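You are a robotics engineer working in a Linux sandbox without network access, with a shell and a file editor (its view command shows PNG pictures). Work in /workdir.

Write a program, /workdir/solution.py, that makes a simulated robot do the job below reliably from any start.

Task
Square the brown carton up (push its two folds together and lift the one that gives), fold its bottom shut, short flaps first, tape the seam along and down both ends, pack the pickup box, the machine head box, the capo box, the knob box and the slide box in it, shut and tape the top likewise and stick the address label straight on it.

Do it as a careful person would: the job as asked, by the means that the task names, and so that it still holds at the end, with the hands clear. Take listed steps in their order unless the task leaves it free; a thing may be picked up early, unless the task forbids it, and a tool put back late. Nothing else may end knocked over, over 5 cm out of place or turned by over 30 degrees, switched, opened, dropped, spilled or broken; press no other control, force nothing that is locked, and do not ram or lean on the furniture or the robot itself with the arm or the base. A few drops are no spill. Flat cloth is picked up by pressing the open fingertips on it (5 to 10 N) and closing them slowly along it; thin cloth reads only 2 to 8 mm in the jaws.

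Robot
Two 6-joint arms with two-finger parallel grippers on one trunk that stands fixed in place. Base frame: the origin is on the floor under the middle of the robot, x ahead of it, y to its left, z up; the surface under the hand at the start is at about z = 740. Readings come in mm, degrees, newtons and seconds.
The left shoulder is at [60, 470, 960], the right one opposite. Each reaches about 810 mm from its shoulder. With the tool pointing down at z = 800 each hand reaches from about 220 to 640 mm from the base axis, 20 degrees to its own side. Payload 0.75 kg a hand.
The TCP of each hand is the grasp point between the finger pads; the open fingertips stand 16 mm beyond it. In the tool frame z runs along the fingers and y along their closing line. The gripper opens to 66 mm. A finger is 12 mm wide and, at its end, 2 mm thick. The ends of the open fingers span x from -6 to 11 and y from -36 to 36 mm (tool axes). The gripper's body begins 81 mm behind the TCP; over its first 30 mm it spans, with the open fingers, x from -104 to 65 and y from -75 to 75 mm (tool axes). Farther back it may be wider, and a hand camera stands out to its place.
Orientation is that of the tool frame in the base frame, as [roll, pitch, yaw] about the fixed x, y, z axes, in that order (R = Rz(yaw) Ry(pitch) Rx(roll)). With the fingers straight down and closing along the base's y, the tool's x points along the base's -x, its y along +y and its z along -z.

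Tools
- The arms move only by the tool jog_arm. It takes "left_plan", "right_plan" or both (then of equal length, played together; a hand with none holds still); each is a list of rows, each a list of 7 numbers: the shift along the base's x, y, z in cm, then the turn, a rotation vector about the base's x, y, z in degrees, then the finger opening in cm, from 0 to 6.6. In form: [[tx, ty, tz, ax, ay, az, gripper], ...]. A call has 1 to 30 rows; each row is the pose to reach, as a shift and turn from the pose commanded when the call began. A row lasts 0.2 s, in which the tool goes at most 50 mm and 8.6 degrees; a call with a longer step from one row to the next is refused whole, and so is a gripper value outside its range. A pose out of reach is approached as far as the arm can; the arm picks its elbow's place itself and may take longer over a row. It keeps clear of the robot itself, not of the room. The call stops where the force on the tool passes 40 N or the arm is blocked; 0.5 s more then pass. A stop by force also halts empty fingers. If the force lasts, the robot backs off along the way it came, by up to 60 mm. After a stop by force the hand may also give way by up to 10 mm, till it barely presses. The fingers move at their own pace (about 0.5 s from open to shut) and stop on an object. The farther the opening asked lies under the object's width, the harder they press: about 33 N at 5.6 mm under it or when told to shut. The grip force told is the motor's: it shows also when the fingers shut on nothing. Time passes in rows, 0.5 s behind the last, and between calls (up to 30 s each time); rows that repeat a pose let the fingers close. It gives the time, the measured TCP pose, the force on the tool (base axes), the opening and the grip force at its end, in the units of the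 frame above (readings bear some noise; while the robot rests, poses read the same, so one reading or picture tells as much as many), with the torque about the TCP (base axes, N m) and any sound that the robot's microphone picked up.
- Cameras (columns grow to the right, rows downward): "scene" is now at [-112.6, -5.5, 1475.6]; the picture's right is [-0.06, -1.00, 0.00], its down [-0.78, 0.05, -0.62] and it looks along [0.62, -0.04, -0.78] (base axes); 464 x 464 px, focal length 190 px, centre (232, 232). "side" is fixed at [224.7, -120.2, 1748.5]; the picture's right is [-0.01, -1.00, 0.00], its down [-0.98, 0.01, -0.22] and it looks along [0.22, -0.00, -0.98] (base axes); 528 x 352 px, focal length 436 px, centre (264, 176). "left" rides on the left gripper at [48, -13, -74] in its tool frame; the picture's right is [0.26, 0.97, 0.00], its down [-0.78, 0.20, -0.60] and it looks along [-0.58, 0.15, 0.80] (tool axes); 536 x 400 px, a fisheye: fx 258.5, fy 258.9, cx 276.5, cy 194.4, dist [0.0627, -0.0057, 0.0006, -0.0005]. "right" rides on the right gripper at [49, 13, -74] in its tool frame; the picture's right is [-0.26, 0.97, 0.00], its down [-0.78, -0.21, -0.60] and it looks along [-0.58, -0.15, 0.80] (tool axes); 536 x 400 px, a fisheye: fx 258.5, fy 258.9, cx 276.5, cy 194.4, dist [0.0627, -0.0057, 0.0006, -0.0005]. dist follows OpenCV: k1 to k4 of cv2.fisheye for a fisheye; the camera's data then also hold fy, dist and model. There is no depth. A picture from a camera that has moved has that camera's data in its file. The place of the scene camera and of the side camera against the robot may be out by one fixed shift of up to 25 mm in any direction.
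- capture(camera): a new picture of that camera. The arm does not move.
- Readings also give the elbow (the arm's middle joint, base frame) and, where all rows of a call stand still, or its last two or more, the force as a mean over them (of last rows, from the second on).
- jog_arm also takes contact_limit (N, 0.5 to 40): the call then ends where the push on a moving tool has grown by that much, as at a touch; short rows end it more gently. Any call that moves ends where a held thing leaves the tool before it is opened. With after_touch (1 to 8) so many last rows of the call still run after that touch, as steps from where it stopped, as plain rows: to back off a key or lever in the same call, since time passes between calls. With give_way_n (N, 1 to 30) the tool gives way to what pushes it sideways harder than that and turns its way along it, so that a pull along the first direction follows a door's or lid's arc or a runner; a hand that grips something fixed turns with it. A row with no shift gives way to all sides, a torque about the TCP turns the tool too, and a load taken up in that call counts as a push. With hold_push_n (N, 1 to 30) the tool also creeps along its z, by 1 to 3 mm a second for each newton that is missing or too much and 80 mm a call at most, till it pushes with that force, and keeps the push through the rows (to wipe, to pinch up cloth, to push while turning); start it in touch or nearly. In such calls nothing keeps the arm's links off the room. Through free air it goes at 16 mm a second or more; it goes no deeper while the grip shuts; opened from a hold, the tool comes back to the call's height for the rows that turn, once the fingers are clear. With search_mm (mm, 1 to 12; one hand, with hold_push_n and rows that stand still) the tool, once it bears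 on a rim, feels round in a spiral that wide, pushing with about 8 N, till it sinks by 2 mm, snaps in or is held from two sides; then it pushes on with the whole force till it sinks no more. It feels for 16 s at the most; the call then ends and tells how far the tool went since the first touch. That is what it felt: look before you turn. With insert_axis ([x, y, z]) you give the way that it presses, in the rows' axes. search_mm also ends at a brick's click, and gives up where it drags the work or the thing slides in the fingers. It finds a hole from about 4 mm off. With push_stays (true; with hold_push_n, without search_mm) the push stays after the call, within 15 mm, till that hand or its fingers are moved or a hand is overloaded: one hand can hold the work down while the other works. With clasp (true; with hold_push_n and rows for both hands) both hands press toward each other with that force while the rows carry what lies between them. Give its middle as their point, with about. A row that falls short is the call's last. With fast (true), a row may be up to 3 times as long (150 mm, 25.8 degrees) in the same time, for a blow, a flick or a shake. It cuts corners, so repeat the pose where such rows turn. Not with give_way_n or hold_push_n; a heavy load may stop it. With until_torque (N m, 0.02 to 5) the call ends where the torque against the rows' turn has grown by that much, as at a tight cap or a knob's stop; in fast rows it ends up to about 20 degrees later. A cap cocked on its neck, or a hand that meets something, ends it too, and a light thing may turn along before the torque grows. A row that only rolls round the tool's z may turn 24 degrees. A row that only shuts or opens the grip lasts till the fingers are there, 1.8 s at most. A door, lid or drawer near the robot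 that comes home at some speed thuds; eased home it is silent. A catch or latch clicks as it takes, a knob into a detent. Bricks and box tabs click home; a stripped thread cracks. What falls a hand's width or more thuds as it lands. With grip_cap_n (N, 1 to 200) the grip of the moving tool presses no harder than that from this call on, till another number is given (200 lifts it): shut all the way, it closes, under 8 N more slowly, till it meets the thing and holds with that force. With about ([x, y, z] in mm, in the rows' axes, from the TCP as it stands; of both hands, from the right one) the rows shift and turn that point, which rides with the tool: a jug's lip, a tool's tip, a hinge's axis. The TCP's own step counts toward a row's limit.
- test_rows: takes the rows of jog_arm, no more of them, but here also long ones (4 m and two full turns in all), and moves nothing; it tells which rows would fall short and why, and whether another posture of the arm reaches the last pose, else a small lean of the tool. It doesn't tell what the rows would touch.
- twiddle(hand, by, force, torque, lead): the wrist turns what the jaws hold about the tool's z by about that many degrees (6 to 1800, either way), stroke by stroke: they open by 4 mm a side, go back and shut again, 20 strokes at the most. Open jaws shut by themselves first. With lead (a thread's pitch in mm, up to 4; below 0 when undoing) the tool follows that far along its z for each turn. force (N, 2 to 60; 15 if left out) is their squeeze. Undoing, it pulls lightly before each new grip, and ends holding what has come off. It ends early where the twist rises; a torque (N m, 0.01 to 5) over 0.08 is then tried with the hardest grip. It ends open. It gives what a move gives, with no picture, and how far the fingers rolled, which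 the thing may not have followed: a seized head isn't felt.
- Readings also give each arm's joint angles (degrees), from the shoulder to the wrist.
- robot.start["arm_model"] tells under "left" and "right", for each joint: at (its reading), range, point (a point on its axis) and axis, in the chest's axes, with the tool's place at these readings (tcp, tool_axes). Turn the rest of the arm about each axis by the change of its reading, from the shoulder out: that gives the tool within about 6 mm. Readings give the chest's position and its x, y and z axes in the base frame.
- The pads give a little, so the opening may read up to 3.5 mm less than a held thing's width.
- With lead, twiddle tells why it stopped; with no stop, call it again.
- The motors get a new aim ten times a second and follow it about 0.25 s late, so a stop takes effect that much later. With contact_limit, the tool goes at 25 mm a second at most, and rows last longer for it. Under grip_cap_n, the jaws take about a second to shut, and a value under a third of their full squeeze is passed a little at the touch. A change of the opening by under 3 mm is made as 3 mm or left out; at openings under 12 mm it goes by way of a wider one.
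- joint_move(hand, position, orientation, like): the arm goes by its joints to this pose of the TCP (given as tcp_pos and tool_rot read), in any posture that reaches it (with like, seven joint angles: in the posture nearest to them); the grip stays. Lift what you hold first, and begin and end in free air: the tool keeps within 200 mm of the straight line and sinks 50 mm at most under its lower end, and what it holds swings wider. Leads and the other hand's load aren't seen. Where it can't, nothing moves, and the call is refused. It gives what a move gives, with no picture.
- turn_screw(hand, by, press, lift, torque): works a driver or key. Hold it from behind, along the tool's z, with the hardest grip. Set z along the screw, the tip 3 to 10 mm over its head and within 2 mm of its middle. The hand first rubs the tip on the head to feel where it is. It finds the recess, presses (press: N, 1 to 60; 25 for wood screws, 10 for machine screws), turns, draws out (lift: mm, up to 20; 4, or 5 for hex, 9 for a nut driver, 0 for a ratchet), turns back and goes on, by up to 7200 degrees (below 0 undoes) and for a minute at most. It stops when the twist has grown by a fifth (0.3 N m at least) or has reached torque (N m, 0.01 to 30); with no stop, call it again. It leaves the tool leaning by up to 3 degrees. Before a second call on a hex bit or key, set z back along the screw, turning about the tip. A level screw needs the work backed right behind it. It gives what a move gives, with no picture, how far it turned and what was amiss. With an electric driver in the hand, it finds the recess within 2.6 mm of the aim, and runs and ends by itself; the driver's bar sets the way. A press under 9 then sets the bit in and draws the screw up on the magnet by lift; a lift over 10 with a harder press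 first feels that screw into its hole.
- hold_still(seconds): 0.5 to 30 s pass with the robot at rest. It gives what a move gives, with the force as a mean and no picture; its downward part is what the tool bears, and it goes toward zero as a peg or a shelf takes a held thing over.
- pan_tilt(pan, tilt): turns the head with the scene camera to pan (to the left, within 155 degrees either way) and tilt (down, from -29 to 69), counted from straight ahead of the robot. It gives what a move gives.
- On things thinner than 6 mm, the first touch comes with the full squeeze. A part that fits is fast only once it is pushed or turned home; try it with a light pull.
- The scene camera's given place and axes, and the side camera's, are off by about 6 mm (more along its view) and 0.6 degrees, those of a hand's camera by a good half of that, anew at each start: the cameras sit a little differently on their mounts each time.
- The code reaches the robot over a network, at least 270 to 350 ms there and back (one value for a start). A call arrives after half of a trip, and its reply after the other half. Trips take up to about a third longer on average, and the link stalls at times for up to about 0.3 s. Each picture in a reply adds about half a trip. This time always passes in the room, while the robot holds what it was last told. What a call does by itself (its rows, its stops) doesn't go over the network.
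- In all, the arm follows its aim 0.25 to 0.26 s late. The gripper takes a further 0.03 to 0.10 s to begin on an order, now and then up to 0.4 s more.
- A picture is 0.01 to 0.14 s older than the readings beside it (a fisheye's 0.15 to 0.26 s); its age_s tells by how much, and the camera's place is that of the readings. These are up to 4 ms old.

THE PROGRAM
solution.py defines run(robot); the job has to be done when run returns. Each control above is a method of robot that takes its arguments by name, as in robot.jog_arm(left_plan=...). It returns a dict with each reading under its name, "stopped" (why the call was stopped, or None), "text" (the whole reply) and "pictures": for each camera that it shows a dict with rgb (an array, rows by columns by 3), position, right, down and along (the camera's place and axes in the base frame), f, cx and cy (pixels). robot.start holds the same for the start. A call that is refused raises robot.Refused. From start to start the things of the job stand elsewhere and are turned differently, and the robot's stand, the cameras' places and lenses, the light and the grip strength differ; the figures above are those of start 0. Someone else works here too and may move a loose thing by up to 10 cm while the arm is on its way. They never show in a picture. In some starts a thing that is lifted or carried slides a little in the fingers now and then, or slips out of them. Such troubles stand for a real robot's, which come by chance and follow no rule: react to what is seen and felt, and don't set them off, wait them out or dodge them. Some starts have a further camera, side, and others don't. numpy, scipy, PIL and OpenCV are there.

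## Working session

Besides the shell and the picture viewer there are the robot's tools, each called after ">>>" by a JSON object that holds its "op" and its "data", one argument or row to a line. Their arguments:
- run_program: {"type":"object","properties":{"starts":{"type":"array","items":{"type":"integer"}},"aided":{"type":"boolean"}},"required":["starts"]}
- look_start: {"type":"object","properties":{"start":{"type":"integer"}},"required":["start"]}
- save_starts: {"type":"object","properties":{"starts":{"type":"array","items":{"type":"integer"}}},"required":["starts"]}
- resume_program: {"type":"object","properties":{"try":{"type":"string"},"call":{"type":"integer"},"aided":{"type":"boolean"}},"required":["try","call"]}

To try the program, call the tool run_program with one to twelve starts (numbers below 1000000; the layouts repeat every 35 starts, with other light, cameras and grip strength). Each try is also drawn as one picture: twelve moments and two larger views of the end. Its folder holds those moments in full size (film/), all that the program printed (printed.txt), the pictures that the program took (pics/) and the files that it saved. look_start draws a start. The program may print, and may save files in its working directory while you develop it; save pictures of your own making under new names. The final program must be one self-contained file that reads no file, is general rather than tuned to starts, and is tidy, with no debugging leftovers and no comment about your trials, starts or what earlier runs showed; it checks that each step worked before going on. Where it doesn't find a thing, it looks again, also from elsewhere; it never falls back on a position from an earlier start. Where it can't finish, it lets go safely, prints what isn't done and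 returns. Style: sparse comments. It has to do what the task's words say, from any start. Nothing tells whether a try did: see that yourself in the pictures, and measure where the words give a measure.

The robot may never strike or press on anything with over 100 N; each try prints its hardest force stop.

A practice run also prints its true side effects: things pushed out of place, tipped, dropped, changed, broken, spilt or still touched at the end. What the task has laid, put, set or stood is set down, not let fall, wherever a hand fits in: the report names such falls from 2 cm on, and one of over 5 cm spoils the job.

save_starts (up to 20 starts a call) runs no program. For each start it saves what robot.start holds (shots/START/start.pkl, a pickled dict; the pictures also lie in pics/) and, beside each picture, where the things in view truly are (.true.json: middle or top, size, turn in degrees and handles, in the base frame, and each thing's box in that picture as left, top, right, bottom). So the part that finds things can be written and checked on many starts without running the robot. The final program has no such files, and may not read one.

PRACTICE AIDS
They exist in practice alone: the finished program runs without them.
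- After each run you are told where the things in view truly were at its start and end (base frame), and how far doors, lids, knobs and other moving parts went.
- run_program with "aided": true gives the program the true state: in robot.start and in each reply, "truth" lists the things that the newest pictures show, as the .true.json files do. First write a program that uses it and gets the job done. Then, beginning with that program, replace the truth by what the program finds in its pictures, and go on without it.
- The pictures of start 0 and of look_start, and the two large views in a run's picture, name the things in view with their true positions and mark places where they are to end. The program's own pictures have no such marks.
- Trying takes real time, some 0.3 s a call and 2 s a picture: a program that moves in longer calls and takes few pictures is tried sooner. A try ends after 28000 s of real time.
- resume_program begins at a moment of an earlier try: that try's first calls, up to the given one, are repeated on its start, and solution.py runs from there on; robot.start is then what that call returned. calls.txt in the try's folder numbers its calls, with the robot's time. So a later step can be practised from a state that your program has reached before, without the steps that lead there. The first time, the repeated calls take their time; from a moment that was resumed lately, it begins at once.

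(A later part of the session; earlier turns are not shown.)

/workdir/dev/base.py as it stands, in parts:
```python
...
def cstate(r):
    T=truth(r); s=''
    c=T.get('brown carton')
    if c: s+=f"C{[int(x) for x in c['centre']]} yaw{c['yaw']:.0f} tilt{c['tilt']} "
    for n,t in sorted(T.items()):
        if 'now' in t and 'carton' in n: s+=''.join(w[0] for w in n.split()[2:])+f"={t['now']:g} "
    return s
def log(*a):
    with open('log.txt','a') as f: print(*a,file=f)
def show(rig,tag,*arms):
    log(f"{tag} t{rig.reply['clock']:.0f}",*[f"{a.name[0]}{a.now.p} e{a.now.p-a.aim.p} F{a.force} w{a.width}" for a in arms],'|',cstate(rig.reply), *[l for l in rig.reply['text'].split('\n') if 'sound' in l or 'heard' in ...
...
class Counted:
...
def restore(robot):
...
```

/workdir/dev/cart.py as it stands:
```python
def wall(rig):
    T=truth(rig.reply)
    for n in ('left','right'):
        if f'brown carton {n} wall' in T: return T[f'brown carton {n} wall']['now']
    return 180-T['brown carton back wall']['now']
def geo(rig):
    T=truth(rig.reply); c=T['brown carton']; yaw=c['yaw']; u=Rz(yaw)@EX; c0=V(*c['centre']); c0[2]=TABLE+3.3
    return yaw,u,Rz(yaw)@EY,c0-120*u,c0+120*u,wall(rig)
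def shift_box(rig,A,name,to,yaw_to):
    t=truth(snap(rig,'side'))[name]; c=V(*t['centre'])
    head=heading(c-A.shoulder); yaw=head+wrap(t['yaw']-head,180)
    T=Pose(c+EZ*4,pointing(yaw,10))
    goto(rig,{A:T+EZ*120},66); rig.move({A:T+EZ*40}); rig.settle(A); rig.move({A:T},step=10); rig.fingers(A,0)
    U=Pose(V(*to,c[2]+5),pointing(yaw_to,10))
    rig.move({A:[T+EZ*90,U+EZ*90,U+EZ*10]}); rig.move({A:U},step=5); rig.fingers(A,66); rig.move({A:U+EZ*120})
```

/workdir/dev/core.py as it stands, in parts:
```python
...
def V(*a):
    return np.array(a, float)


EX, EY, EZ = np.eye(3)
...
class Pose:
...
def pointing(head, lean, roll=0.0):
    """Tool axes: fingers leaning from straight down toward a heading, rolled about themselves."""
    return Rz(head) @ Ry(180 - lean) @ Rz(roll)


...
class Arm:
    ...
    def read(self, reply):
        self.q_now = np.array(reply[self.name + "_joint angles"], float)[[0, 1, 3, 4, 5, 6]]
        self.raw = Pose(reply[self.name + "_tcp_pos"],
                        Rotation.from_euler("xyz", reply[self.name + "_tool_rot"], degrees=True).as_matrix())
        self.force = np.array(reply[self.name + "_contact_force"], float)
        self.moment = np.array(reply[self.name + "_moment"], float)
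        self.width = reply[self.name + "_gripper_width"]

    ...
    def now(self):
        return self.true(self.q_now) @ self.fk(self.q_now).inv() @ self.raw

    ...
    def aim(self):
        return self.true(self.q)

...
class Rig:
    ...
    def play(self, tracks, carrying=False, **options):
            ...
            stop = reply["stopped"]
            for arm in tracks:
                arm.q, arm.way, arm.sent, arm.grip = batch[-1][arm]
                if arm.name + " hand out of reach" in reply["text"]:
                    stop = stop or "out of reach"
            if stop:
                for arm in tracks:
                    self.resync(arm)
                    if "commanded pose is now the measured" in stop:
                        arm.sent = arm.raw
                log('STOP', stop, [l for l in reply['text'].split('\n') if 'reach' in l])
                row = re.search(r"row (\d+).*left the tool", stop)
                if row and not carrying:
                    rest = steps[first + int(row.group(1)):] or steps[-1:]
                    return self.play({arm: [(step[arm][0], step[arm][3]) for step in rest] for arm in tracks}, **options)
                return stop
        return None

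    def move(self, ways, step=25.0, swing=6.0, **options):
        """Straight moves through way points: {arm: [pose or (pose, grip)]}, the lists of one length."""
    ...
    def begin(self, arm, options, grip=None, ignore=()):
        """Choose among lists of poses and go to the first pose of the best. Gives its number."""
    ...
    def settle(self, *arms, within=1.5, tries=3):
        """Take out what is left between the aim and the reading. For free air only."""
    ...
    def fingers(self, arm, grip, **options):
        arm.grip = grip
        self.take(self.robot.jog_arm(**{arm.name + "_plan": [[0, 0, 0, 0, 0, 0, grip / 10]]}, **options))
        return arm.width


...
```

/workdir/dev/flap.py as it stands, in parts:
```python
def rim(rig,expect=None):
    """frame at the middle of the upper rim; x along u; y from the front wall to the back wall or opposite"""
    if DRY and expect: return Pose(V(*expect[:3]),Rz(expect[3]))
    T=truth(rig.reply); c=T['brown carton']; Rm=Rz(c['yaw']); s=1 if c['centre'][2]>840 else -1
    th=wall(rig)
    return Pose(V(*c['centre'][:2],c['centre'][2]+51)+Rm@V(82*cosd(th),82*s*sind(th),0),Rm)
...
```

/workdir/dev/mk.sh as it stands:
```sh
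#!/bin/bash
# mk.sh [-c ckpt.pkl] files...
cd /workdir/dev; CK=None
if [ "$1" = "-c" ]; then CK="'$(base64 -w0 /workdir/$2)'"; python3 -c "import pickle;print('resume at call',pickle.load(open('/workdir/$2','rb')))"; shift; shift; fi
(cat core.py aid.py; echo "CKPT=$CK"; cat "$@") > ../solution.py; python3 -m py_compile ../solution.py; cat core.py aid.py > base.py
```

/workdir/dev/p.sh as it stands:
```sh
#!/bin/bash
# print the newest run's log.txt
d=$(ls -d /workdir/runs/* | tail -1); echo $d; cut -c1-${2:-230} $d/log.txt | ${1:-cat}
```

View /workdir/v/a.png

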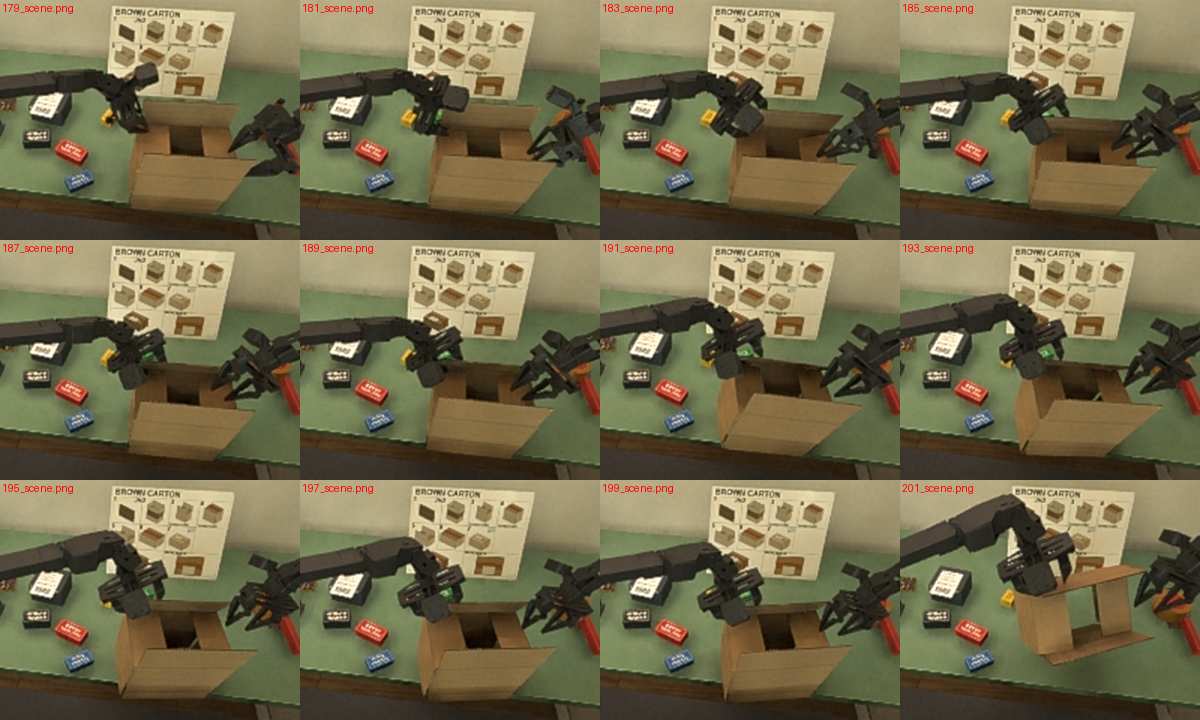

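```bash
cd /workdir/dev; python3 - <<'E'
s=open('core.py').read()
s=s.replace('''                    if "commanded pose is now the measured" in stop:
                        arm.sent = arm.raw
''','')
open('core.py','w').write(s)
E
cat > e20.py <<'E'
def run(robot):
    robot=Counted(robot); rig=restore(robot); L,R=rig.arms
    F=rim(rig); ig=('carton',)
    G=[F@Pose(V(-50,81,58),pointing(0,ln,0)) for ln in (45,40,50,35)]
    k=rig.begin(L,[[g+EZ*90,g] for g in G],40,ig); rig.settle(L); rig.move({L:G[k]},step=10); rig.fingers(L,0); show(rig,'pinch',L)
    P=lambda e,z,ro: F@Pose(V(122-e,0,z-4+16),pointing(180,0,ro))
    ros=(90,-90); k=rig.begin(R,[[P(0,150,ro),P(0,25,ro),P(100,25,ro),P(-40,25,ro)] for ro in ros],66,ig); ro=ros[k]
    rig.move({R:P(0,45,ro)}); rig.settle(R)
    for e,z in ((33,45),(38,45),(43,45),(48,45),(58,45),(75,42),(95,28),(98,12),(70,28),(40,28),(0,30),(-15,35),(-33,40),(0,40),(-45,40),(0,40),(-60,40),(0,40),(40,45),(58,45),(75,42),(95,28),(40,28)):
        rig.move({R:P(e,z,ro)},step=6); u=F.R[:,0]
        log(e,z,'e_u %.1f Fu %.1f Fz %.1f | left Fu %.1f'%((R.now.p-R.aim.p)@u,R.force@u,R.force[2],L.force@u),cstate(rig.reply))
E
./mk.sh -c runs/030_start20/ck_put.pkl cart.py flap.py e20.py; time python3 dry.py 20 2>&1 | tail -3
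```

```text
resume at call 130
dry ok, clock 321
real	0m1.245s
user	0m0.825s
sys	0m0.119s
```

```bash
cd /workdir && ls dev && cat dev/e20.py && wc -l dev/*.py solution.py
```

```text
aid.py
an1.py
an2.py
an3.py
an4.py
an5.py
an6.py
an7.py
an8.py
base.py
cam.py
cart.py
ck.py
clasp.py
core.py
dry.py
e1.py
e10.py
e11.py
e12.py
e13.py
e14.py
e15.py
e16.py
e17.py
e18.py
e19.py
e2.py
e20.py
e3.py
e4.py
e5.py
e6.py
e7.py
e8.py
e9.py
flap.py
gunlib.py
kin.py
lib0.py
mk.sh
mont.py
ortho.py
p.sh
pics.sh
def run(robot):
    robot=Counted(robot); rig=restore(robot); L,R=rig.arms
    F=rim(rig); ig=('carton',)
    G=[F@Pose(V(-50,81,58),pointing(0,ln,0)) for ln in (45,40,50,35)]
    k=rig.begin(L,[[g+EZ*90,g] for g in G],40,ig); rig.settle(L); rig.move({L:G[k]},step=10); rig.fingers(L,0); show(rig,'pinch',L)
    P=lambda e,z,ro: F@Pose(V(122-e,0,z-4+16),pointing(180,0,ro))
    ros=(90,-90); k=rig.begin(R,[[P(0,150,ro),P(0,25,ro),P(100,25,ro),P(-40,25,ro)] for ro in ros],66,ig); ro=ros[k]
    rig.move({R:P(0,45,ro)}); rig.settle(R)
    for e,z in ((33,45),(38,45),(43,45),(48,45),(58,45),(75,42),(95,28),(98,12),(70,28),(40,28),(0,30),(-15,35),(-33,40),(0,40),(-45,40),(0,40),(-60,40),(0,40),(40,45),(58,45),(75,42),(95,28),(40,28)):
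        rig.move({R:P(e,z,ro)},step=6); u=F.R[:,0]
        log(e,z,'e_u %.1f Fu %.1f Fz %.1f | left Fu %.1f'%((R.now.p-R.aim.p)@u,R.force@u,R.force[2],L.force@u),cstate(rig.reply))
    90 dev/aid.py
    10 dev/an1.py
     8 dev/an2.py
    22 dev/an3.py
    29 dev/an4.py
    18 dev/an5.py
    38 dev/an6.py
    12 dev/an7.py
    46 dev/an8.py
   565 dev/base.py
    24 dev/cam.py
    15 dev/cart.py
     8 dev/ck.py
    22 dev/clasp.py
   475 dev/core.py
    48 dev/dry.py
    13 dev/e1.py
    29 dev/e10.py
    28 dev/e11.py
    13 dev/e12.py
    14 dev/e13.py
    31 dev/e14.py
    15 dev/e15.py
    28 dev/e16.py
    27 dev/e17.py
    13 dev/e18.py
    20 dev/e19.py
    16 dev/e2.py
    11 dev/e20.py
    41 dev/e3.py
    31 dev/e4.py
    22 dev/e5.py
    20 dev/e6.py
    12 dev/e7.py
    21 dev/e8.py
    21 dev/e9.py
    52 dev/flap.py
    12 dev/gunlib.py
    32 dev/kin.py
    48 dev/lib0.py
    18 dev/mont.py
    17 dev/ortho.py
   644 solution.py
  2679 total
```

>>> {"op": "resume_program", "data": {
  "try": "030_start20",
  "call": 130,
  "aided": true
}}

```text
start 20: the program ran to its end; ended at 324 s after 33 calls; force stops 0; side effects: pc carton back bottom is still touched; pc carton right bottom is still touched; pc carton left bottom is still touched; picture: runs/033_start20/film.png
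truly, at the start (base frame, mm): brown carton middle [449.0, -114.0, 742.0], turned -72.0 degrees; pickup box middle [465.0, 287.0, 759.0], turned 102.0 degrees; brown carton inside top [407.0, -128.0, 823.0], turned -72.0 degrees; machine head box middle [428.0, 164.0, 756.0], turned 68.0 degrees; capo box middle [327.0, 122.0, 753.0], turned 124.0 degrees; knob box middle [588.0, 58.0, 754.0], turned -26.0 degrees; slide box middle [621.0, -58.0, 756.0], turned -55.0 degrees; address label middle [580.0, 274.0, 815.0], turned -99.0 degrees; brown carton left bottom flap middle [353.0, -104.0, 748.0], turned to 0.0 degrees (shut 90.0, open 0.0); brown carton front bottom flap middle [362.0, -143.0, 742.0], turned to 0.0 degrees (shut 90.0, open 0.0); brown carton left wall middle [436.0, -76.0, 748.0], turned to 2.0 degrees (shut 90.0, open 0.0); brown carton back bottom flap middle [413.0, -295.0, 751.0], turned to 0.0 degrees (shut 90.0, open 0.0); brown carton back wall middle [499.0, -266.0, 751.0], turned to 178.0 degrees (shut 90.0, open 0.0); brown carton left top flap middle [519.0, -49.0, 748.0], turned to 0.0 degrees (shut 90.0, open 0.0); brown carton front top flap middle [536.0, -86.0, 742.0], turned to 0.0 degrees (shut 90.0, open 0.0); brown carton back top flap middle [586.0, -237.0, 751.0], turned to 0.0 degrees (shut 90.0, open 0.0)
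truly, at the end (base frame, mm): brown carton middle [301.0, -69.0, 872.0], turned -74.0 degrees; pickup box middle [465.0, 287.0, 759.0], turned 102.0 degrees; brown carton inside top [380.0, -48.0, 916.0], turned -74.0 degrees; machine head box middle [428.0, 164.0, 756.0], turned 68.0 degrees; capo box middle [327.0, 122.0, 753.0], turned 124.0 degrees; knob box middle [599.0, 59.0, 754.0], turned -21.0 degrees; slide box middle [622.0, -59.0, 756.0], turned -55.0 degrees; address label middle [580.0, 274.0, 815.0], turned -99.0 degrees; brown carton right bottom flap middle [406.0, -222.0, 959.0], turned to -0.8 degrees (shut 90.0, open 0.0); brown carton back bottom flap middle [450.0, -138.0, 963.0], turned to -1.6 degrees (shut 90.0, open 0.0); brown carton right wall middle [406.0, -221.0, 872.0], turned to 48.5 degrees (shut 90.0, open 0.0); brown carton back wall middle [449.0, -138.0, 871.0], turned to 131.5 degrees (shut 90.0, open 0.0); brown carton left bottom flap middle [336.0, -3.0, 955.0], turned to 26.3 degrees (shut 90.0, open 0.0); brown carton front bottom flap middle [290.0, -73.0, 962.0], turned to -17.2 degrees (shut 90.0, open 0.0); brown carton left wall middle [344.0, 13.0, 872.0], turned to 48.5 degrees (shut 90.0, open 0.0); brown carton right top flap middle [405.0, -222.0, 784.0], turned to -1.3 degrees (shut 90.0, open 0.0)
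truly, parts that move: brown carton left bottom flap turns from 90 (shut) to 0 (open) degrees: 0 at the start, 0 to 52.9 on the way, 26.3 at the end; brown carton front bottom flap turns from 90 (shut) to 0 (open) degrees: 0 at the start, -20.9 to 0 on the way, -17.2 at the end; brown carton left wall turns from 90 (shut) to 0 (open) degrees: 2 at the start, 2 to 90.4 on the way, 48.5 at the end; brown carton back bottom flap turns from 90 (shut) to 0 (open) degrees: 0 at the start, -4.6 to 3.1 on the way, -1.6 at the end; brown carton back wall turns from 90 (shut) to 0 (open) degrees: 178 at the start, 89.6 to 178 on the way, 131.5 at the end; brown carton left top flap turns from 90 (shut) to 0 (open) degrees: 0 at the start, 0 to 0 on the way, 0 at the end; brown carton front top flap turns from 90 (shut) to 0 (open) degrees: 0 at the start, 0 to 0 on the way, 0 at the end; brown carton back top flap turns from 90 (shut) to 0 (open) degrees: 0 at the start, 0 to 0.5 on the way, 0.5 at the end
```

```bash
cd /workdir && dev/p.sh; cat dev/core.py
```

```text
/workdir/runs/033_start20
pinch t274 l[437.4 -85.1 981. ] e[ 3.5 -2.3  1. ] F[-0.1  0.9  3.9] w2.8 | C[290, -174, 876] yaw-77 tilt92 bbf=3.1 btf=0.5 bw=89.8 fbf=-1.2 lbf=51.5 lw=90.2 rbf=-0.7 rw=90.2 
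33 45 e_u 3.5 Fu 4.6 Fz -0.6 | left Fu -1.8 C[291, -175, 877] yaw-77 tilt92 bbf=3 bw=89.8 fbf=-1.2 lbf=51.6 lw=90.2 rbf=2.4 rtf=-0 rw=90.2 
38 45 e_u 0.2 Fu 3.1 Fz -0.3 | left Fu -1.4 C[289, -159, 875] yaw-76 tilt91 bbf=1 bw=96.5 fbf=-4.8 lbf=51.8 lw=83.5 rbf=2.5 rtf=-0 rw=83.5 
43 45 e_u 1.9 Fu 3.2 Fz -0.8 | left Fu -2.7 C[288, -155, 875] yaw-76 tilt91 bbf=0.9 bw=97.8 fbf=-6.6 lbf=51.8 lw=82.2 rbf=4.8 rtf=-0 rw=82.2 
48 45 e_u 4.0 Fu 5.9 Fz -2.2 | left Fu -3.2 C[288, -152, 875] yaw-76 tilt91 bbf=0.8 bw=98.8 fbf=-8 lbf=51.8 lw=81.2 rbf=6.4 rtf=-0 rw=81.2 
58 45 e_u 6.8 Fu 8.1 Fz -1.1 | left Fu -3.6 C[287, -143, 875] yaw-76 tilt91 bbf=0.5 bw=101.8 fbf=-12.1 lbf=52.1 lw=78.2 rbf=9.3 rtf=-0 rw=78.2 
75 42 e_u 11.8 Fu 11.0 Fz -1.1 | left Fu -6.4 C[289, -122, 872] yaw-77 tilt90 bbf=-1.4 bw=108.1 fbf=-20.9 lbf=52.9 lw=71.9 rbf=11.8 rtf=-0 rw=71.9 
95 28 e_u 6.9 Fu 6.8 Fz 3.0 | left Fu -4.1 C[301, -72, 871] yaw-77 tilt90 bbf=-2.1 bw=126.6 fbf=-17.9 lbf=29.8 lw=53.3 rbf=6.7 rtf=-0 rw=53.3 
98 12 e_u 3.7 Fu 2.9 Fz 3.6 | left Fu -2.1 C[306, -63, 871] yaw-76 tilt90 bbf=-2 bw=130.7 fbf=-18.3 lbf=28.1 lw=49.3 rbf=5.9 rtf=-0 rw=49.3 
70 28 e_u 0.7 Fu -2.5 Fz 0.3 | left Fu -1.8 C[306, -64, 871] yaw-76 tilt90 bbf=-1.7 bw=130.8 fbf=-18.3 lbf=28 lw=49.2 rbf=1.5 rtf=-0 rw=49.2 
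40 28 e_u -1.0 Fu -3.6 Fz 1.0 | left Fu -1.2 C[305, -68, 871] yaw-75 tilt90 bbf=-1.5 bw=130 fbf=-17.7 lbf=27.7 lw=50 rbf=-2.1 rtf=-0 rw=50 
0 30 e_u -7.0 Fu -7.2 Fz -0.4 | left Fu 2.6 C[293, -112, 871] yaw-70 tilt90 bbf=-3 bw=119.2 fbf=-11.8 lbf=26.1 lw=60.8 rbf=-5.9 rtf=-0 rw=60.8 
-15 35 e_u -5.3 Fu -5.3 Fz -2.1 | left Fu 1.7 C[291, -134, 872] yaw-69 tilt90 bbf=-3.9 bw=112 fbf=-9.5 lbf=28.3 lw=68 rbf=-5.7 rtf=-0 rw=68 
-33 40 e_u -4.1 Fu -3.2 Fz -1.3 | left Fu 1.1 C[293, -162, 873] yaw-70 tilt91 bbf=-1.1 bw=100.8 fbf=-6.9 lbf=40.7 lw=79.2 rbf=-4.7 rtf=-0 rw=79.2 
0 40 e_u -1.5 Fu 1.4 Fz -0.6 | left Fu -0.6 C[289, -151, 875] yaw-73 tilt91 bbf=-0.5 bw=102.6 fbf=-8.4 lbf=41.3 lw=77.4 rbf=-1.5 rtf=-0 rw=77.4 
-45 40 e_u -7.7 Fu -6.3 Fz -2.5 | left Fu 2.3 C[291, -168, 871] yaw-72 tilt90 bbf=-2.6 bw=98.1 fbf=-6.8 lbf=42.2 lw=81.9 rbf=-9.6 rtf=-0 rw=81.9 
0 40 e_u -1.4 Fu 1.1 Fz -1.4 | left Fu 0.1 C[288, -155, 874] yaw-73 tilt91 bbf=-0.5 bw=101.2 fbf=-7.5 lbf=42.6 lw=78.8 rbf=-1.5 rtf=-0 rw=78.8 
-60 40 e_u -11.3 Fu -8.4 Fz -1.7 | left Fu 5.4 C[289, -181, 872] yaw-71 tilt90 bbf=-4.6 bw=95 fbf=-6.8 lbf=43 lw=85 rbf=-14.7 rtf=-0 rw=85 
0 40 e_u -0.9 Fu 1.9 Fz -1.4 | left Fu 2.4 C[285, -157, 876] yaw-74 tilt91 bbf=-0.1 bw=100.7 fbf=-7.4 lbf=43.7 lw=79.3 rbf=-1.5 rtf=-0 rw=79.3 
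40 45 e_u -0.8 Fu 2.6 Fz -2.4 | left Fu 2.3 C[284, -149, 876] yaw-74 tilt92 bbf=0.2 bw=103 fbf=-9.8 lbf=44 lw=77 rbf=1 rtf=-0 rw=77 
58 45 e_u 4.0 Fu 5.9 Fz -0.6 | left Fu -0.8 C[283, -129, 878] yaw-76 tilt92 bbf=0.7 bw=108.7 fbf=-16 lbf=45 lw=71.3 rbf=5.2 rtf=-0 rw=71.3 
75 42 e_u 6.1 Fu 5.5 Fz 0.8 | left Fu 0.3 C[288, -100, 876] yaw-76 tilt92 bbf=-0 bw=118.4 fbf=-17 lbf=34.9 lw=61.6 rbf=4.6 rtf=-0 rw=61.6 
95 28 e_u 4.1 Fu 5.6 Fz 1.6 | left Fu 0.3 C[302, -65, 872] yaw-75 tilt91 bbf=-1.7 bw=132.5 fbf=-18.1 lbf=26.9 lw=47.5 rbf=5.2 rtf=-1.3 rw=47.5 
40 28 e_u -1.4 Fu -3.5 Fz 0.4 | left Fu 0.8 C[301, -69, 872] yaw-74 tilt90 bbf=-1.6 bw=131.5 fbf=-17.2 lbf=26.3 lw=48.4 rbf=-0.8 rtf=-1.3 rw=48.4 
import re
import time

import cv2
import numpy as np
from scipy import ndimage
from scipy.optimize import least_squares, minimize
from scipy.spatial.transform import Rotation


class Trouble(Exception):
    """A step failed in a way that the program can't mend."""


# ---------------------------------------------------------------- geometry

def V(*a):
    return np.array(a, float)


EX, EY, EZ = np.eye(3)
TABLE = 740.0


def unit(v):
    v = np.asarray(v, float)
    return v / np.linalg.norm(v)


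def sind(a):
    return np.sin(np.radians(a))


def cosd(a):
    return np.cos(np.radians(a))


def wrap(a, period=360.0):
    return (a + period / 2) % period - period / 2


def heading(v):
    return np.degrees(np.arctan2(v[1], v[0]))


def Rx(a):
    c, s = cosd(a), sind(a)
    return np.array([[1, 0, 0], [0, c, -s], [0, s, c]])


def Ry(a):
    c, s = cosd(a), sind(a)
    return np.array([[c, 0, s], [0, 1, 0], [-s, 0, c]])


def Rz(a):
    c, s = cosd(a), sind(a)
    return np.array([[c, -s, 0], [s, c, 0], [0, 0, 1]])


def turn(v):
    return cv2.Rodrigues(np.radians(np.asarray(v, float)))[0]


def turn_of(R):
    return Rotation.from_matrix(R).as_rotvec(degrees=True)


def axes(z, x=None, y=None):
    z = unit(z)
    x = unit(np.cross(y, z)) if x is None else unit(x - z * np.dot(x, z))
    return np.stack([x, np.cross(z, x), z], 1)


class Pose:
    def __init__(self, p=(0, 0, 0), R=np.eye(3)):
        self.p, self.R = np.array(p, float), np.array(R, float)

    def __matmul__(self, other):
        if isinstance(other, Pose):
            return Pose(self.p + self.R @ other.p, self.R @ other.R)
        return np.asarray(other, float) @ self.R.T + self.p

    def __add__(self, shift):
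        return Pose(self.p + shift, self.R)

    def inv(self):
        return Pose(-self.R.T @ self.p, self.R.T)

    def toward(self, other, t):
        return Pose(self.p + (other.p - self.p) * t, turn(turn_of(other.R @ self.R.T) * t) @ self.R)

    def gap(self, other):
        return np.linalg.norm(other.p - self.p), np.linalg.norm(turn_of(other.R @ self.R.T))

    def turned(self, by, about):
        R = turn(by)
        return Pose(about + R @ (self.p - about), R @ self.R)


def pointing(head, lean, roll=0.0):
    """Tool axes: fingers leaning from straight down toward a heading, rolled about themselves."""
    return Rz(head) @ Ry(180 - lean) @ Rz(roll)


# ---------------------------------------------------------------- arms

UPPER, FORE, HAND, CRANK = 305.85, 300.0, 199.8, 11.23
Q_LOW, Q_HIGH = V(-173, -102, 26, -172, -102, -171), V(173, 68, 175, 172, 123, 171)
SAG = V(0, 0.567, 0.245, 2.19, 1.02, 3.0)
STICTION = V(0.19, 0.45, 0.32, 0.15, 0.26, 0.3)
HAND_BALLS = np.array([[0, 0, -160, 42], [0, 0, -120, 42], [0, 50, -96, 34], [0, -50, -96, 34], [-83, 0, -125, 34],
                       [-45, 0, -110, 26], [52, 0, -76, 22], [0, 0, -55, 34], [0, 0, -22, 18], [2, 0, 6, 10]], float)


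def clearance(a, b):
    return (np.linalg.norm(a[:, None, :3] - b[None, :, :3], axis=2) - a[:, None, 3] - b[None, :, 3]).min()


def dense(poses, step=25.0, swing=6.0):
    out = poses[:1]
    for a, b in zip(poses, poses[1:]):
        count = max(1, int(np.ceil(max(np.divide(a.gap(b), (step, swing))))))
        out += [a.toward(b, (i + 1) / count) for i in range(count)]
    return out


class Room:
    """What the arms must keep off, as named blocks."""

    def __init__(self):
        self.blocks = {}
        self.put("table", Pose((500, 0, TABLE - 100)), (1400, 3000, 200))
        self.put("stand", Pose((-130, 0, 730)), (600, 1400, 200))
        self.put("mast", Pose((-130, 0, 1200)), (120, 120, 800))

    def put(self, name, pose, size):
        self.blocks[name] = (pose, np.array(size, float) / 2)

    def drop(self, name):
        self.blocks.pop(name, None)

    def gauge(self, ignore=()):
        kept = [block for name, block in self.blocks.items() if name not in ignore]
        p, R, half = (np.array(a) for a in zip(*((pose.p, pose.R, half) for pose, half in kept)))

        def gap(balls):
            d = np.abs((balls[None, :, :3] - p[:, None]) @ R) - half[:, None]
            return (np.linalg.norm(np.maximum(d, 0), axis=2) + np.minimum(d.max(2), 0) - balls[:, 3]).min()
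        return gap


class Arm:
    def __init__(self, name, start):
        self.name = name
        self.side = 1.0 if name == "left" else -1.0
        self.shoulder = V(60, 470 * self.side, 960)
        self.offset, self.shift = np.zeros(6), np.zeros(3)
        self.way, self.trim = np.zeros(6), np.zeros(6)
        self.load, self.cargo = 0.0, np.zeros((0, 4))
        self.read(start)
        self.grip = 0.0 if start[name + '_grip_force'] > 5 else min(self.width, 66.0)
        self.q = self.q_now
        self.sent = self.fk(self.q + self.lead(self.q, self.way))

    def read(self, reply):
        self.q_now = np.array(reply[self.name + "_joint angles"], float)[[0, 1, 3, 4, 5, 6]]
        self.raw = Pose(reply[self.name + "_tcp_pos"],
                        Rotation.from_euler("xyz", reply[self.name + "_tool_rot"], degrees=True).as_matrix())
        self.force = np.array(reply[self.name + "_contact_force"], float)
        self.moment = np.array(reply[self.name + "_moment"], float)
        self.width = reply[self.name + "_gripper_width"]

    @property
    def now(self):
        return self.true(self.q_now) @ self.fk(self.q_now).inv() @ self.raw

    @property
    def aim(self):
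        return self.true(self.q)

    def true(self, q):
        return self.fk(q + self.offset) + self.shift

    def chain(self, q):
        s = -self.side
        A = Rz(s * q[0])
        elbow = self.shoulder + A @ Ry(q[1] + CRANK) @ EZ * UPPER
        B = A @ Ry(q[1] + q[2] - 90)
        wrist = elbow + B[:, 0] * FORE
        C = B @ Rx(s * q[3])
        D = C @ Ry(q[4]) @ Rx(s * q[5])
        spin = np.array([s * EZ, A[:, 1], A[:, 1], s * B[:, 0], C[:, 1], s * D[:, 0]])
        return Pose(wrist + D[:, 0] * HAND, D @ Ry(90)), elbow, wrist, spin

    def fk(self, q):
        return self.chain(q)[0]

    def balls(self, q):
        """The arm as balls: rows of x, y, z, radius."""
        tool, elbow, wrist, _ = self.chain(q + self.offset)
        t, hand = np.arange(1, 7)[:, None] / 6, np.vstack([HAND_BALLS, self.cargo])
        points = np.vstack([self.shoulder + (elbow - self.shoulder) * t, elbow + (wrist - elbow) * t,
                            tool @ hand[:, :3]])
        return np.column_stack([points + self.shift, np.r_[[48] * 6, [40] * 6, hand[:, 3]]])

    def postures(self, pose):
        raw = pose + -self.shift
        s = -self.side
        d = raw.p - raw.R[:, 2] * HAND - self.shoulder
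        r, D = np.hypot(d[0], d[1]), np.linalg.norm(d)
        if D > UPPER + FORE - 1 or r < 60:
            return []
        a = np.degrees(np.arctan2(r, d[2]) - np.arccos((UPPER ** 2 + D * D - FORE ** 2) / (2 * UPPER * D)))
        f = np.degrees(np.arctan2(UPPER * cosd(a) - d[2], r - UPPER * sind(a)))
        M = (Rz(heading(d)) @ Ry(f)).T @ raw.R @ Ry(-90)
        found = []
        for k in (1, -1):
            q = V(s * heading(d), a - CRANK, f + 90 - a + CRANK,
                  s * np.degrees(np.arctan2(k * M[1, 0], -k * M[2, 0])),
                  k * np.degrees(np.arccos(np.clip(M[0, 0], -1, 1))),
                  s * np.degrees(np.arctan2(k * M[0, 1], k * M[0, 2]))) - self.offset
            if np.all(q >= Q_LOW) and np.all(q <= Q_HIGH):
                found.append(q)
        return found

    def ik(self, pose, near):
        return min(self.postures(pose), key=lambda q: np.abs(q - near).max(), default=None)

    def lead(self, q, way):
        """What to add to the joint angles so that the soft, sticky joints come to rest at q."""
        tool, elbow, wrist, spin = self.chain(q)
        pivots = np.array([self.shoulder, self.shoulder, elbow, wrist, wrist, wrist])
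        lever = lambda p: np.cross(spin, p - pivots)[:, 2] / 1000
        moment = (1 + self.load) * lever(tool.p) + 3.65 * lever(wrist) - 0.038 * np.cross(spin, tool.R[:, 0])[:, 2]
        moment[1] += 1.56 * lever(elbow)[1]
        sag = -moment * SAG
        return self.trim - sag + way * (STICTION + 0.56 * np.abs(sag))

    def follow(self, poses, start=None):
        """Joint angles along poses, or None where the arm can't follow them in one posture."""
        q, path = self.q if start is None else start, []
        for pose in poses:
            nxt = self.ik(pose, q)
            if nxt is None or np.abs(nxt - q).max() > 45:
                return None
            path.append(nxt)
            q = nxt
        return path


class Rig:
    def __init__(self, robot):
        self.robot = robot
        self.left, self.right = Arm("left", robot.start), Arm("right", robot.start)
        self.arms = (self.left, self.right)
        self.reply = robot.start
        self.room = Room()
        self.dice = np.random.default_rng(0)

    def other(self, arm):
        return self.right if arm is self.left else self.left

    def take(self, reply):
        self.reply = reply
        for arm in self.arms:
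            arm.read(reply)
        return reply

    def resync(self, arm):
        arm.q = arm.q_now
        arm.sent = arm.fk(arm.q + arm.lead(arm.q, arm.way))

    def play(self, tracks, carrying=False, **options):
        """Run joint tracks {arm: [(q, grip)]} of one length. Tells why they stopped, if they did."""
        last, steps = {arm: (arm.q, arm.way, arm.sent, arm.grip) for arm in tracks}, []
        for goals in zip(*tracks.values()):
            step = {}
            for arm, (q, grip) in zip(tracks, goals):
                way = np.clip(last[arm][1] + (q - last[arm][0]) / 0.15, -1, 1)
                step[arm] = (q, way, arm.fk(q + arm.lead(q, way)), grip)
            parts = int(max(max(np.divide(last[arm][2].gap(step[arm][2]), (48, 8.3))) for arm in tracks)) + 1
            steps += [{arm: (q, way, last[arm][2].toward(pose, (i + 1) / parts), grip)
                       for arm, (q, way, pose, grip) in step.items()} for i in range(parts)]
            last = step
        for first in range(0, len(steps), 30):
            batch = steps[first:first + 30]
            plans = {arm.name + "_plan": [[*((pose.p - arm.sent.p) / 10).tolist(),
                                           *turn_of(pose.R @ arm.sent.R.T).tolist(), float(grip) / 10]
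                                          for _, _, pose, grip in (step[arm] for step in batch)] for arm in tracks}
            reply = self.take(self.robot.jog_arm(**plans, **options))
            stop = reply["stopped"]
            for arm in tracks:
                arm.q, arm.way, arm.sent, arm.grip = batch[-1][arm]
                if arm.name + " hand out of reach" in reply["text"]:
                    stop = stop or "out of reach"
            if stop:
                for arm in tracks:
                    self.resync(arm)
                log('STOP', stop, [l for l in reply['text'].split('\n') if 'reach' in l])
                row = re.search(r"row (\d+).*left the tool", stop)
                if row and not carrying:
                    rest = steps[first + int(row.group(1)):] or steps[-1:]
                    return self.play({arm: [(step[arm][0], step[arm][3]) for step in rest] for arm in tracks}, **options)
                return stop
        return None

    def move(self, ways, step=25.0, swing=6.0, **options):
        """Straight moves through way points: {arm: [pose or (pose, grip)]}, the lists of one length."""
        ways = {arm: way if isinstance(way, list) else [way] for arm, way in ways.items()}
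        at = {arm: (arm.aim, arm.grip) for arm in ways}
        poses, grips = {arm: [] for arm in ways}, {arm: [] for arm in ways}
        for k in range(len(next(iter(ways.values())))):
            goal = {arm: way[k] if isinstance(way[k], tuple) else (way[k], at[arm][1]) for arm, way in ways.items()}
            count = max(1, *(int(np.ceil(max(np.divide(at[arm][0].gap(goal[arm][0]), (step, swing))) - 1e-6))
                             for arm in ways))
            for arm in ways:
                poses[arm] += [at[arm][0].toward(goal[arm][0], (i + 1) / count) for i in range(count)]
                grips[arm] += [goal[arm][1]] * count
            at = goal
        tracks = {}
        for arm in ways:
            path = arm.follow(poses[arm])
            if path is None:
                raise Trouble(f"the {arm.name} arm can't reach {np.round(poses[arm][-1].p)}")
            tracks[arm] = list(zip(path, grips[arm]))
        return self.play(tracks, **options)

    def rate(self, arm, poses, ignore=(), beside=None):
        """The best way for an arm along poses: (cost, joint path). The cost is infinite where there is none."""
        poses, gap, best = dense(poses), self.room.gauge(ignore), (np.inf, None)
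        for first in arm.postures(poses[0]):
            path = arm.follow(poses, first)
            if path is None:
                continue
            Q = np.array(path)
            balls = [arm.balls(q) for q in path[::2] + path[-1:]]
            free = min(gap(b) if beside is None else min(gap(b), clearance(b, beside) + 10) for b in balls)
            slack = min((Q - Q_LOW).min(), (Q_HIGH - Q).min())
            jerk = np.abs(np.diff(Q, axis=0)).max(initial=0)
            if free > -4 and slack > 4 and jerk < 25:
                cost = (max(0, 20 - free) + max(0, 15 - slack) + max(0, jerk - 10) + max(0, 20 - np.abs(Q[:, 4]).min()) / 2
                        + np.abs(first - arm.q).max() / 60)
                best = min(best, (cost, path), key=lambda b: b[0])
        return best

    def route(self, arm, goal, ignore=()):
        """Joint way points to a posture, clear of the room and the other arm."""
        gap, beside = self.room.gauge(ignore), self.other(arm).balls(self.other(arm).q)

        def free(q):
            balls = arm.balls(q)
            return min(gap(balls), clearance(balls, beside), clearance(balls[12:], balls[:4]) + 20,
                       np.linalg.norm(balls[9:, :2] - arm.shoulder[:2], axis=1).min() - 100)

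        def legs(a, b):
            # The rolls can't be steered while the wrist is nearly straight.
            if abs(a[3] - b[3]) < 6 or (a[4] * b[4] > 0 and min(abs(a[4]), abs(b[4])) > 18):
                return [[b]]
            bends = [np.copysign(max(abs(q[4]), 25), q[4]) for q in (a, b)] + [np.copysign(25, q[4]) for q in (a, b)]
            return [[np.r_[a[:4], bend, a[5]], np.r_[b[:4], bend, b[5]], b] for bend in bends]

        ends = [(q, free(q)) for q in (arm.q, goal)]

        def passable(a, b):
            for t in np.linspace(0, 1, int(np.abs((b - a) * V(1, 1, 1, 0.5, 0.5, 0.3)).max() / 2.5) + 2)[1:]:
                q = a + (b - a) * t
                need = min(20, *(room - 3 + np.abs(q - end).max() / 2 for end, room in ends))
                if np.any(q < Q_LOW) or np.any(q > Q_HIGH) or free(q) < need:
                    return False
            return True

        def through(stops):
            way = [arm.q]
            for stop in stops:
                leg = next((leg for leg in legs(way[-1], stop) if all(map(passable, way[-1:] + leg, leg))), None)
                if leg is None:
                    return None
                way += leg
            return way[1:]

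        raised = lambda q, by: q - V(0, by, 0, 0, 0, 0)
        tries = [[goal]] + [[raised(arm.q, a), raised(goal, b), goal]
                            for a, b in ((12, 12), (0, 25), (25, 0), (25, 25), (40, 40))]
        for k in range(300):
            if k >= len(tries):
                jolt = lambda: self.dice.normal(0, 1, 6) * V(20, 15, 20, 25, 30, 30)
                tries.append([raised(arm.q, 25) + jolt(), raised(goal, 25) + jolt(), goal])
            way = through(tries[k])
            if way:
                return way
        raise Trouble(f"the {arm.name} arm finds no free way")

    def travel(self, arm, goal, grip=None, ignore=(), **options):
        for _ in range(3):
            track, at = [], arm.q
            for q in self.route(arm, goal, ignore):
                probe = [arm.fk(at + (q - at) * t) for t in np.linspace(0, 1, 13)]
                steps = np.array([a.gap(b) for a, b in zip(probe, probe[1:])]).max(0) * 12
                count = int(np.ceil(max(steps[0] / 32, steps[1] / 6.5, np.abs(q - at).max() / 9)))
                track += [(at + (q - at) * (i + 1) / count, arm.grip if grip is None else grip) for i in range(count)]
                at = q
            stop = self.play({arm: track or [(goal, arm.grip if grip is None else grip)]}, **options)
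            if np.abs(arm.q_now - goal).max() < 12 and not stop:
                return
            log('TRAVEL MISS', arm.name, stop, arm.q_now, goal)
            arm.q = arm.q_now if np.abs(arm.q_now - arm.q).max() > 12 else arm.q
        raise Trouble(f"the {arm.name} arm doesn't get where it is sent")

    def begin(self, arm, options, grip=None, ignore=()):
        """Choose among lists of poses and go to the first pose of the best. Gives its number."""
        other = self.other(arm)
        rated = [self.rate(arm, poses, ignore, other.balls(other.q)) for poses in options]
        k = int(np.argmin([cost + 0.01 * i for i, (cost, _) in enumerate(rated)]))
        if rated[k][1] is None:
            raise Trouble(f"the {arm.name} arm can't work at {np.round(options[0][-1].p)}")
        self.travel(arm, rated[k][1][0], grip)
        return k

    def settle(self, *arms, within=1.5, tries=3):
        """Take out what is left between the aim and the reading. For free air only."""
        for _ in range(tries):
            off = [arm for arm in arms if arm.now.gap(arm.aim)[0] > within or arm.now.gap(arm.aim)[1] > 1.0]
            if not off:
                return
            for arm in off:
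                miss = arm.q - arm.q_now
                miss[np.abs(miss) < 0.07] = 0
                arm.trim = np.clip(arm.trim + 0.8 * miss, -4, 4)
                arm.way = np.where(miss == 0, arm.way, np.sign(miss))
            self.play({arm: [(arm.q, arm.grip)] for arm in off})

    def fingers(self, arm, grip, **options):
        arm.grip = grip
        self.take(self.robot.jog_arm(**{arm.name + "_plan": [[0, 0, 0, 0, 0, 0, grip / 10]]}, **options))
        return arm.width


# ---------------------------------------------------------------- cameras

class Camera:
    def __init__(self, picture):
        self.rgb = picture.get("rgb")
        u, _, vt = np.linalg.svd(np.stack([picture["right"], picture["down"], picture["along"]], 1))
        self.pose = Pose(picture["position"], u @ vt)
        self.f, self.c = V(picture["f"], picture.get("fy", picture["f"])), V(picture["cx"], picture["cy"]) - 0.5
        self.k = np.array(picture["dist"], float) if picture.get("model") == "fisheye" else None

    def bulge(self, t):
        t2 = t * t
        return 1 + t2 * (self.k[0] + t2 * (self.k[1] + t2 * (self.k[2] + t2 * self.k[3])))

    def project(self, points):
        X = (np.asarray(points, float) - self.pose.p) @ self.pose.R
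        if self.k is None:
            return X[..., :2] / np.maximum(X[..., 2:], 1e-3) * self.f + self.c
        r = np.maximum(np.hypot(X[..., 0], X[..., 1]), 1e-9)
        t = np.arctan2(r, X[..., 2])
        return X[..., :2] * (t * self.bulge(np.minimum(t, 1.6)) / r)[..., None] * self.f + self.c

    def rays(self, pixels):
        m = (np.asarray(pixels, float) - self.c) / self.f
        if self.k is None:
            X = np.concatenate([m, np.ones_like(m[..., :1])], -1)
        else:
            t = d = np.maximum(np.linalg.norm(m, axis=-1), 1e-9)
            for _ in range(8):
                t = d / self.bulge(t)
            X = np.concatenate([m * (np.sin(t) / d)[..., None], np.cos(t)[..., None]], -1)
        X = X @ self.pose.R.T
        return X / np.linalg.norm(X, axis=-1, keepdims=True)

    def on_level(self, pixels, z):
        d = self.rays(pixels)
        return self.pose.p + d * ((z - self.pose.p[2]) / d[..., 2])[..., None]
```

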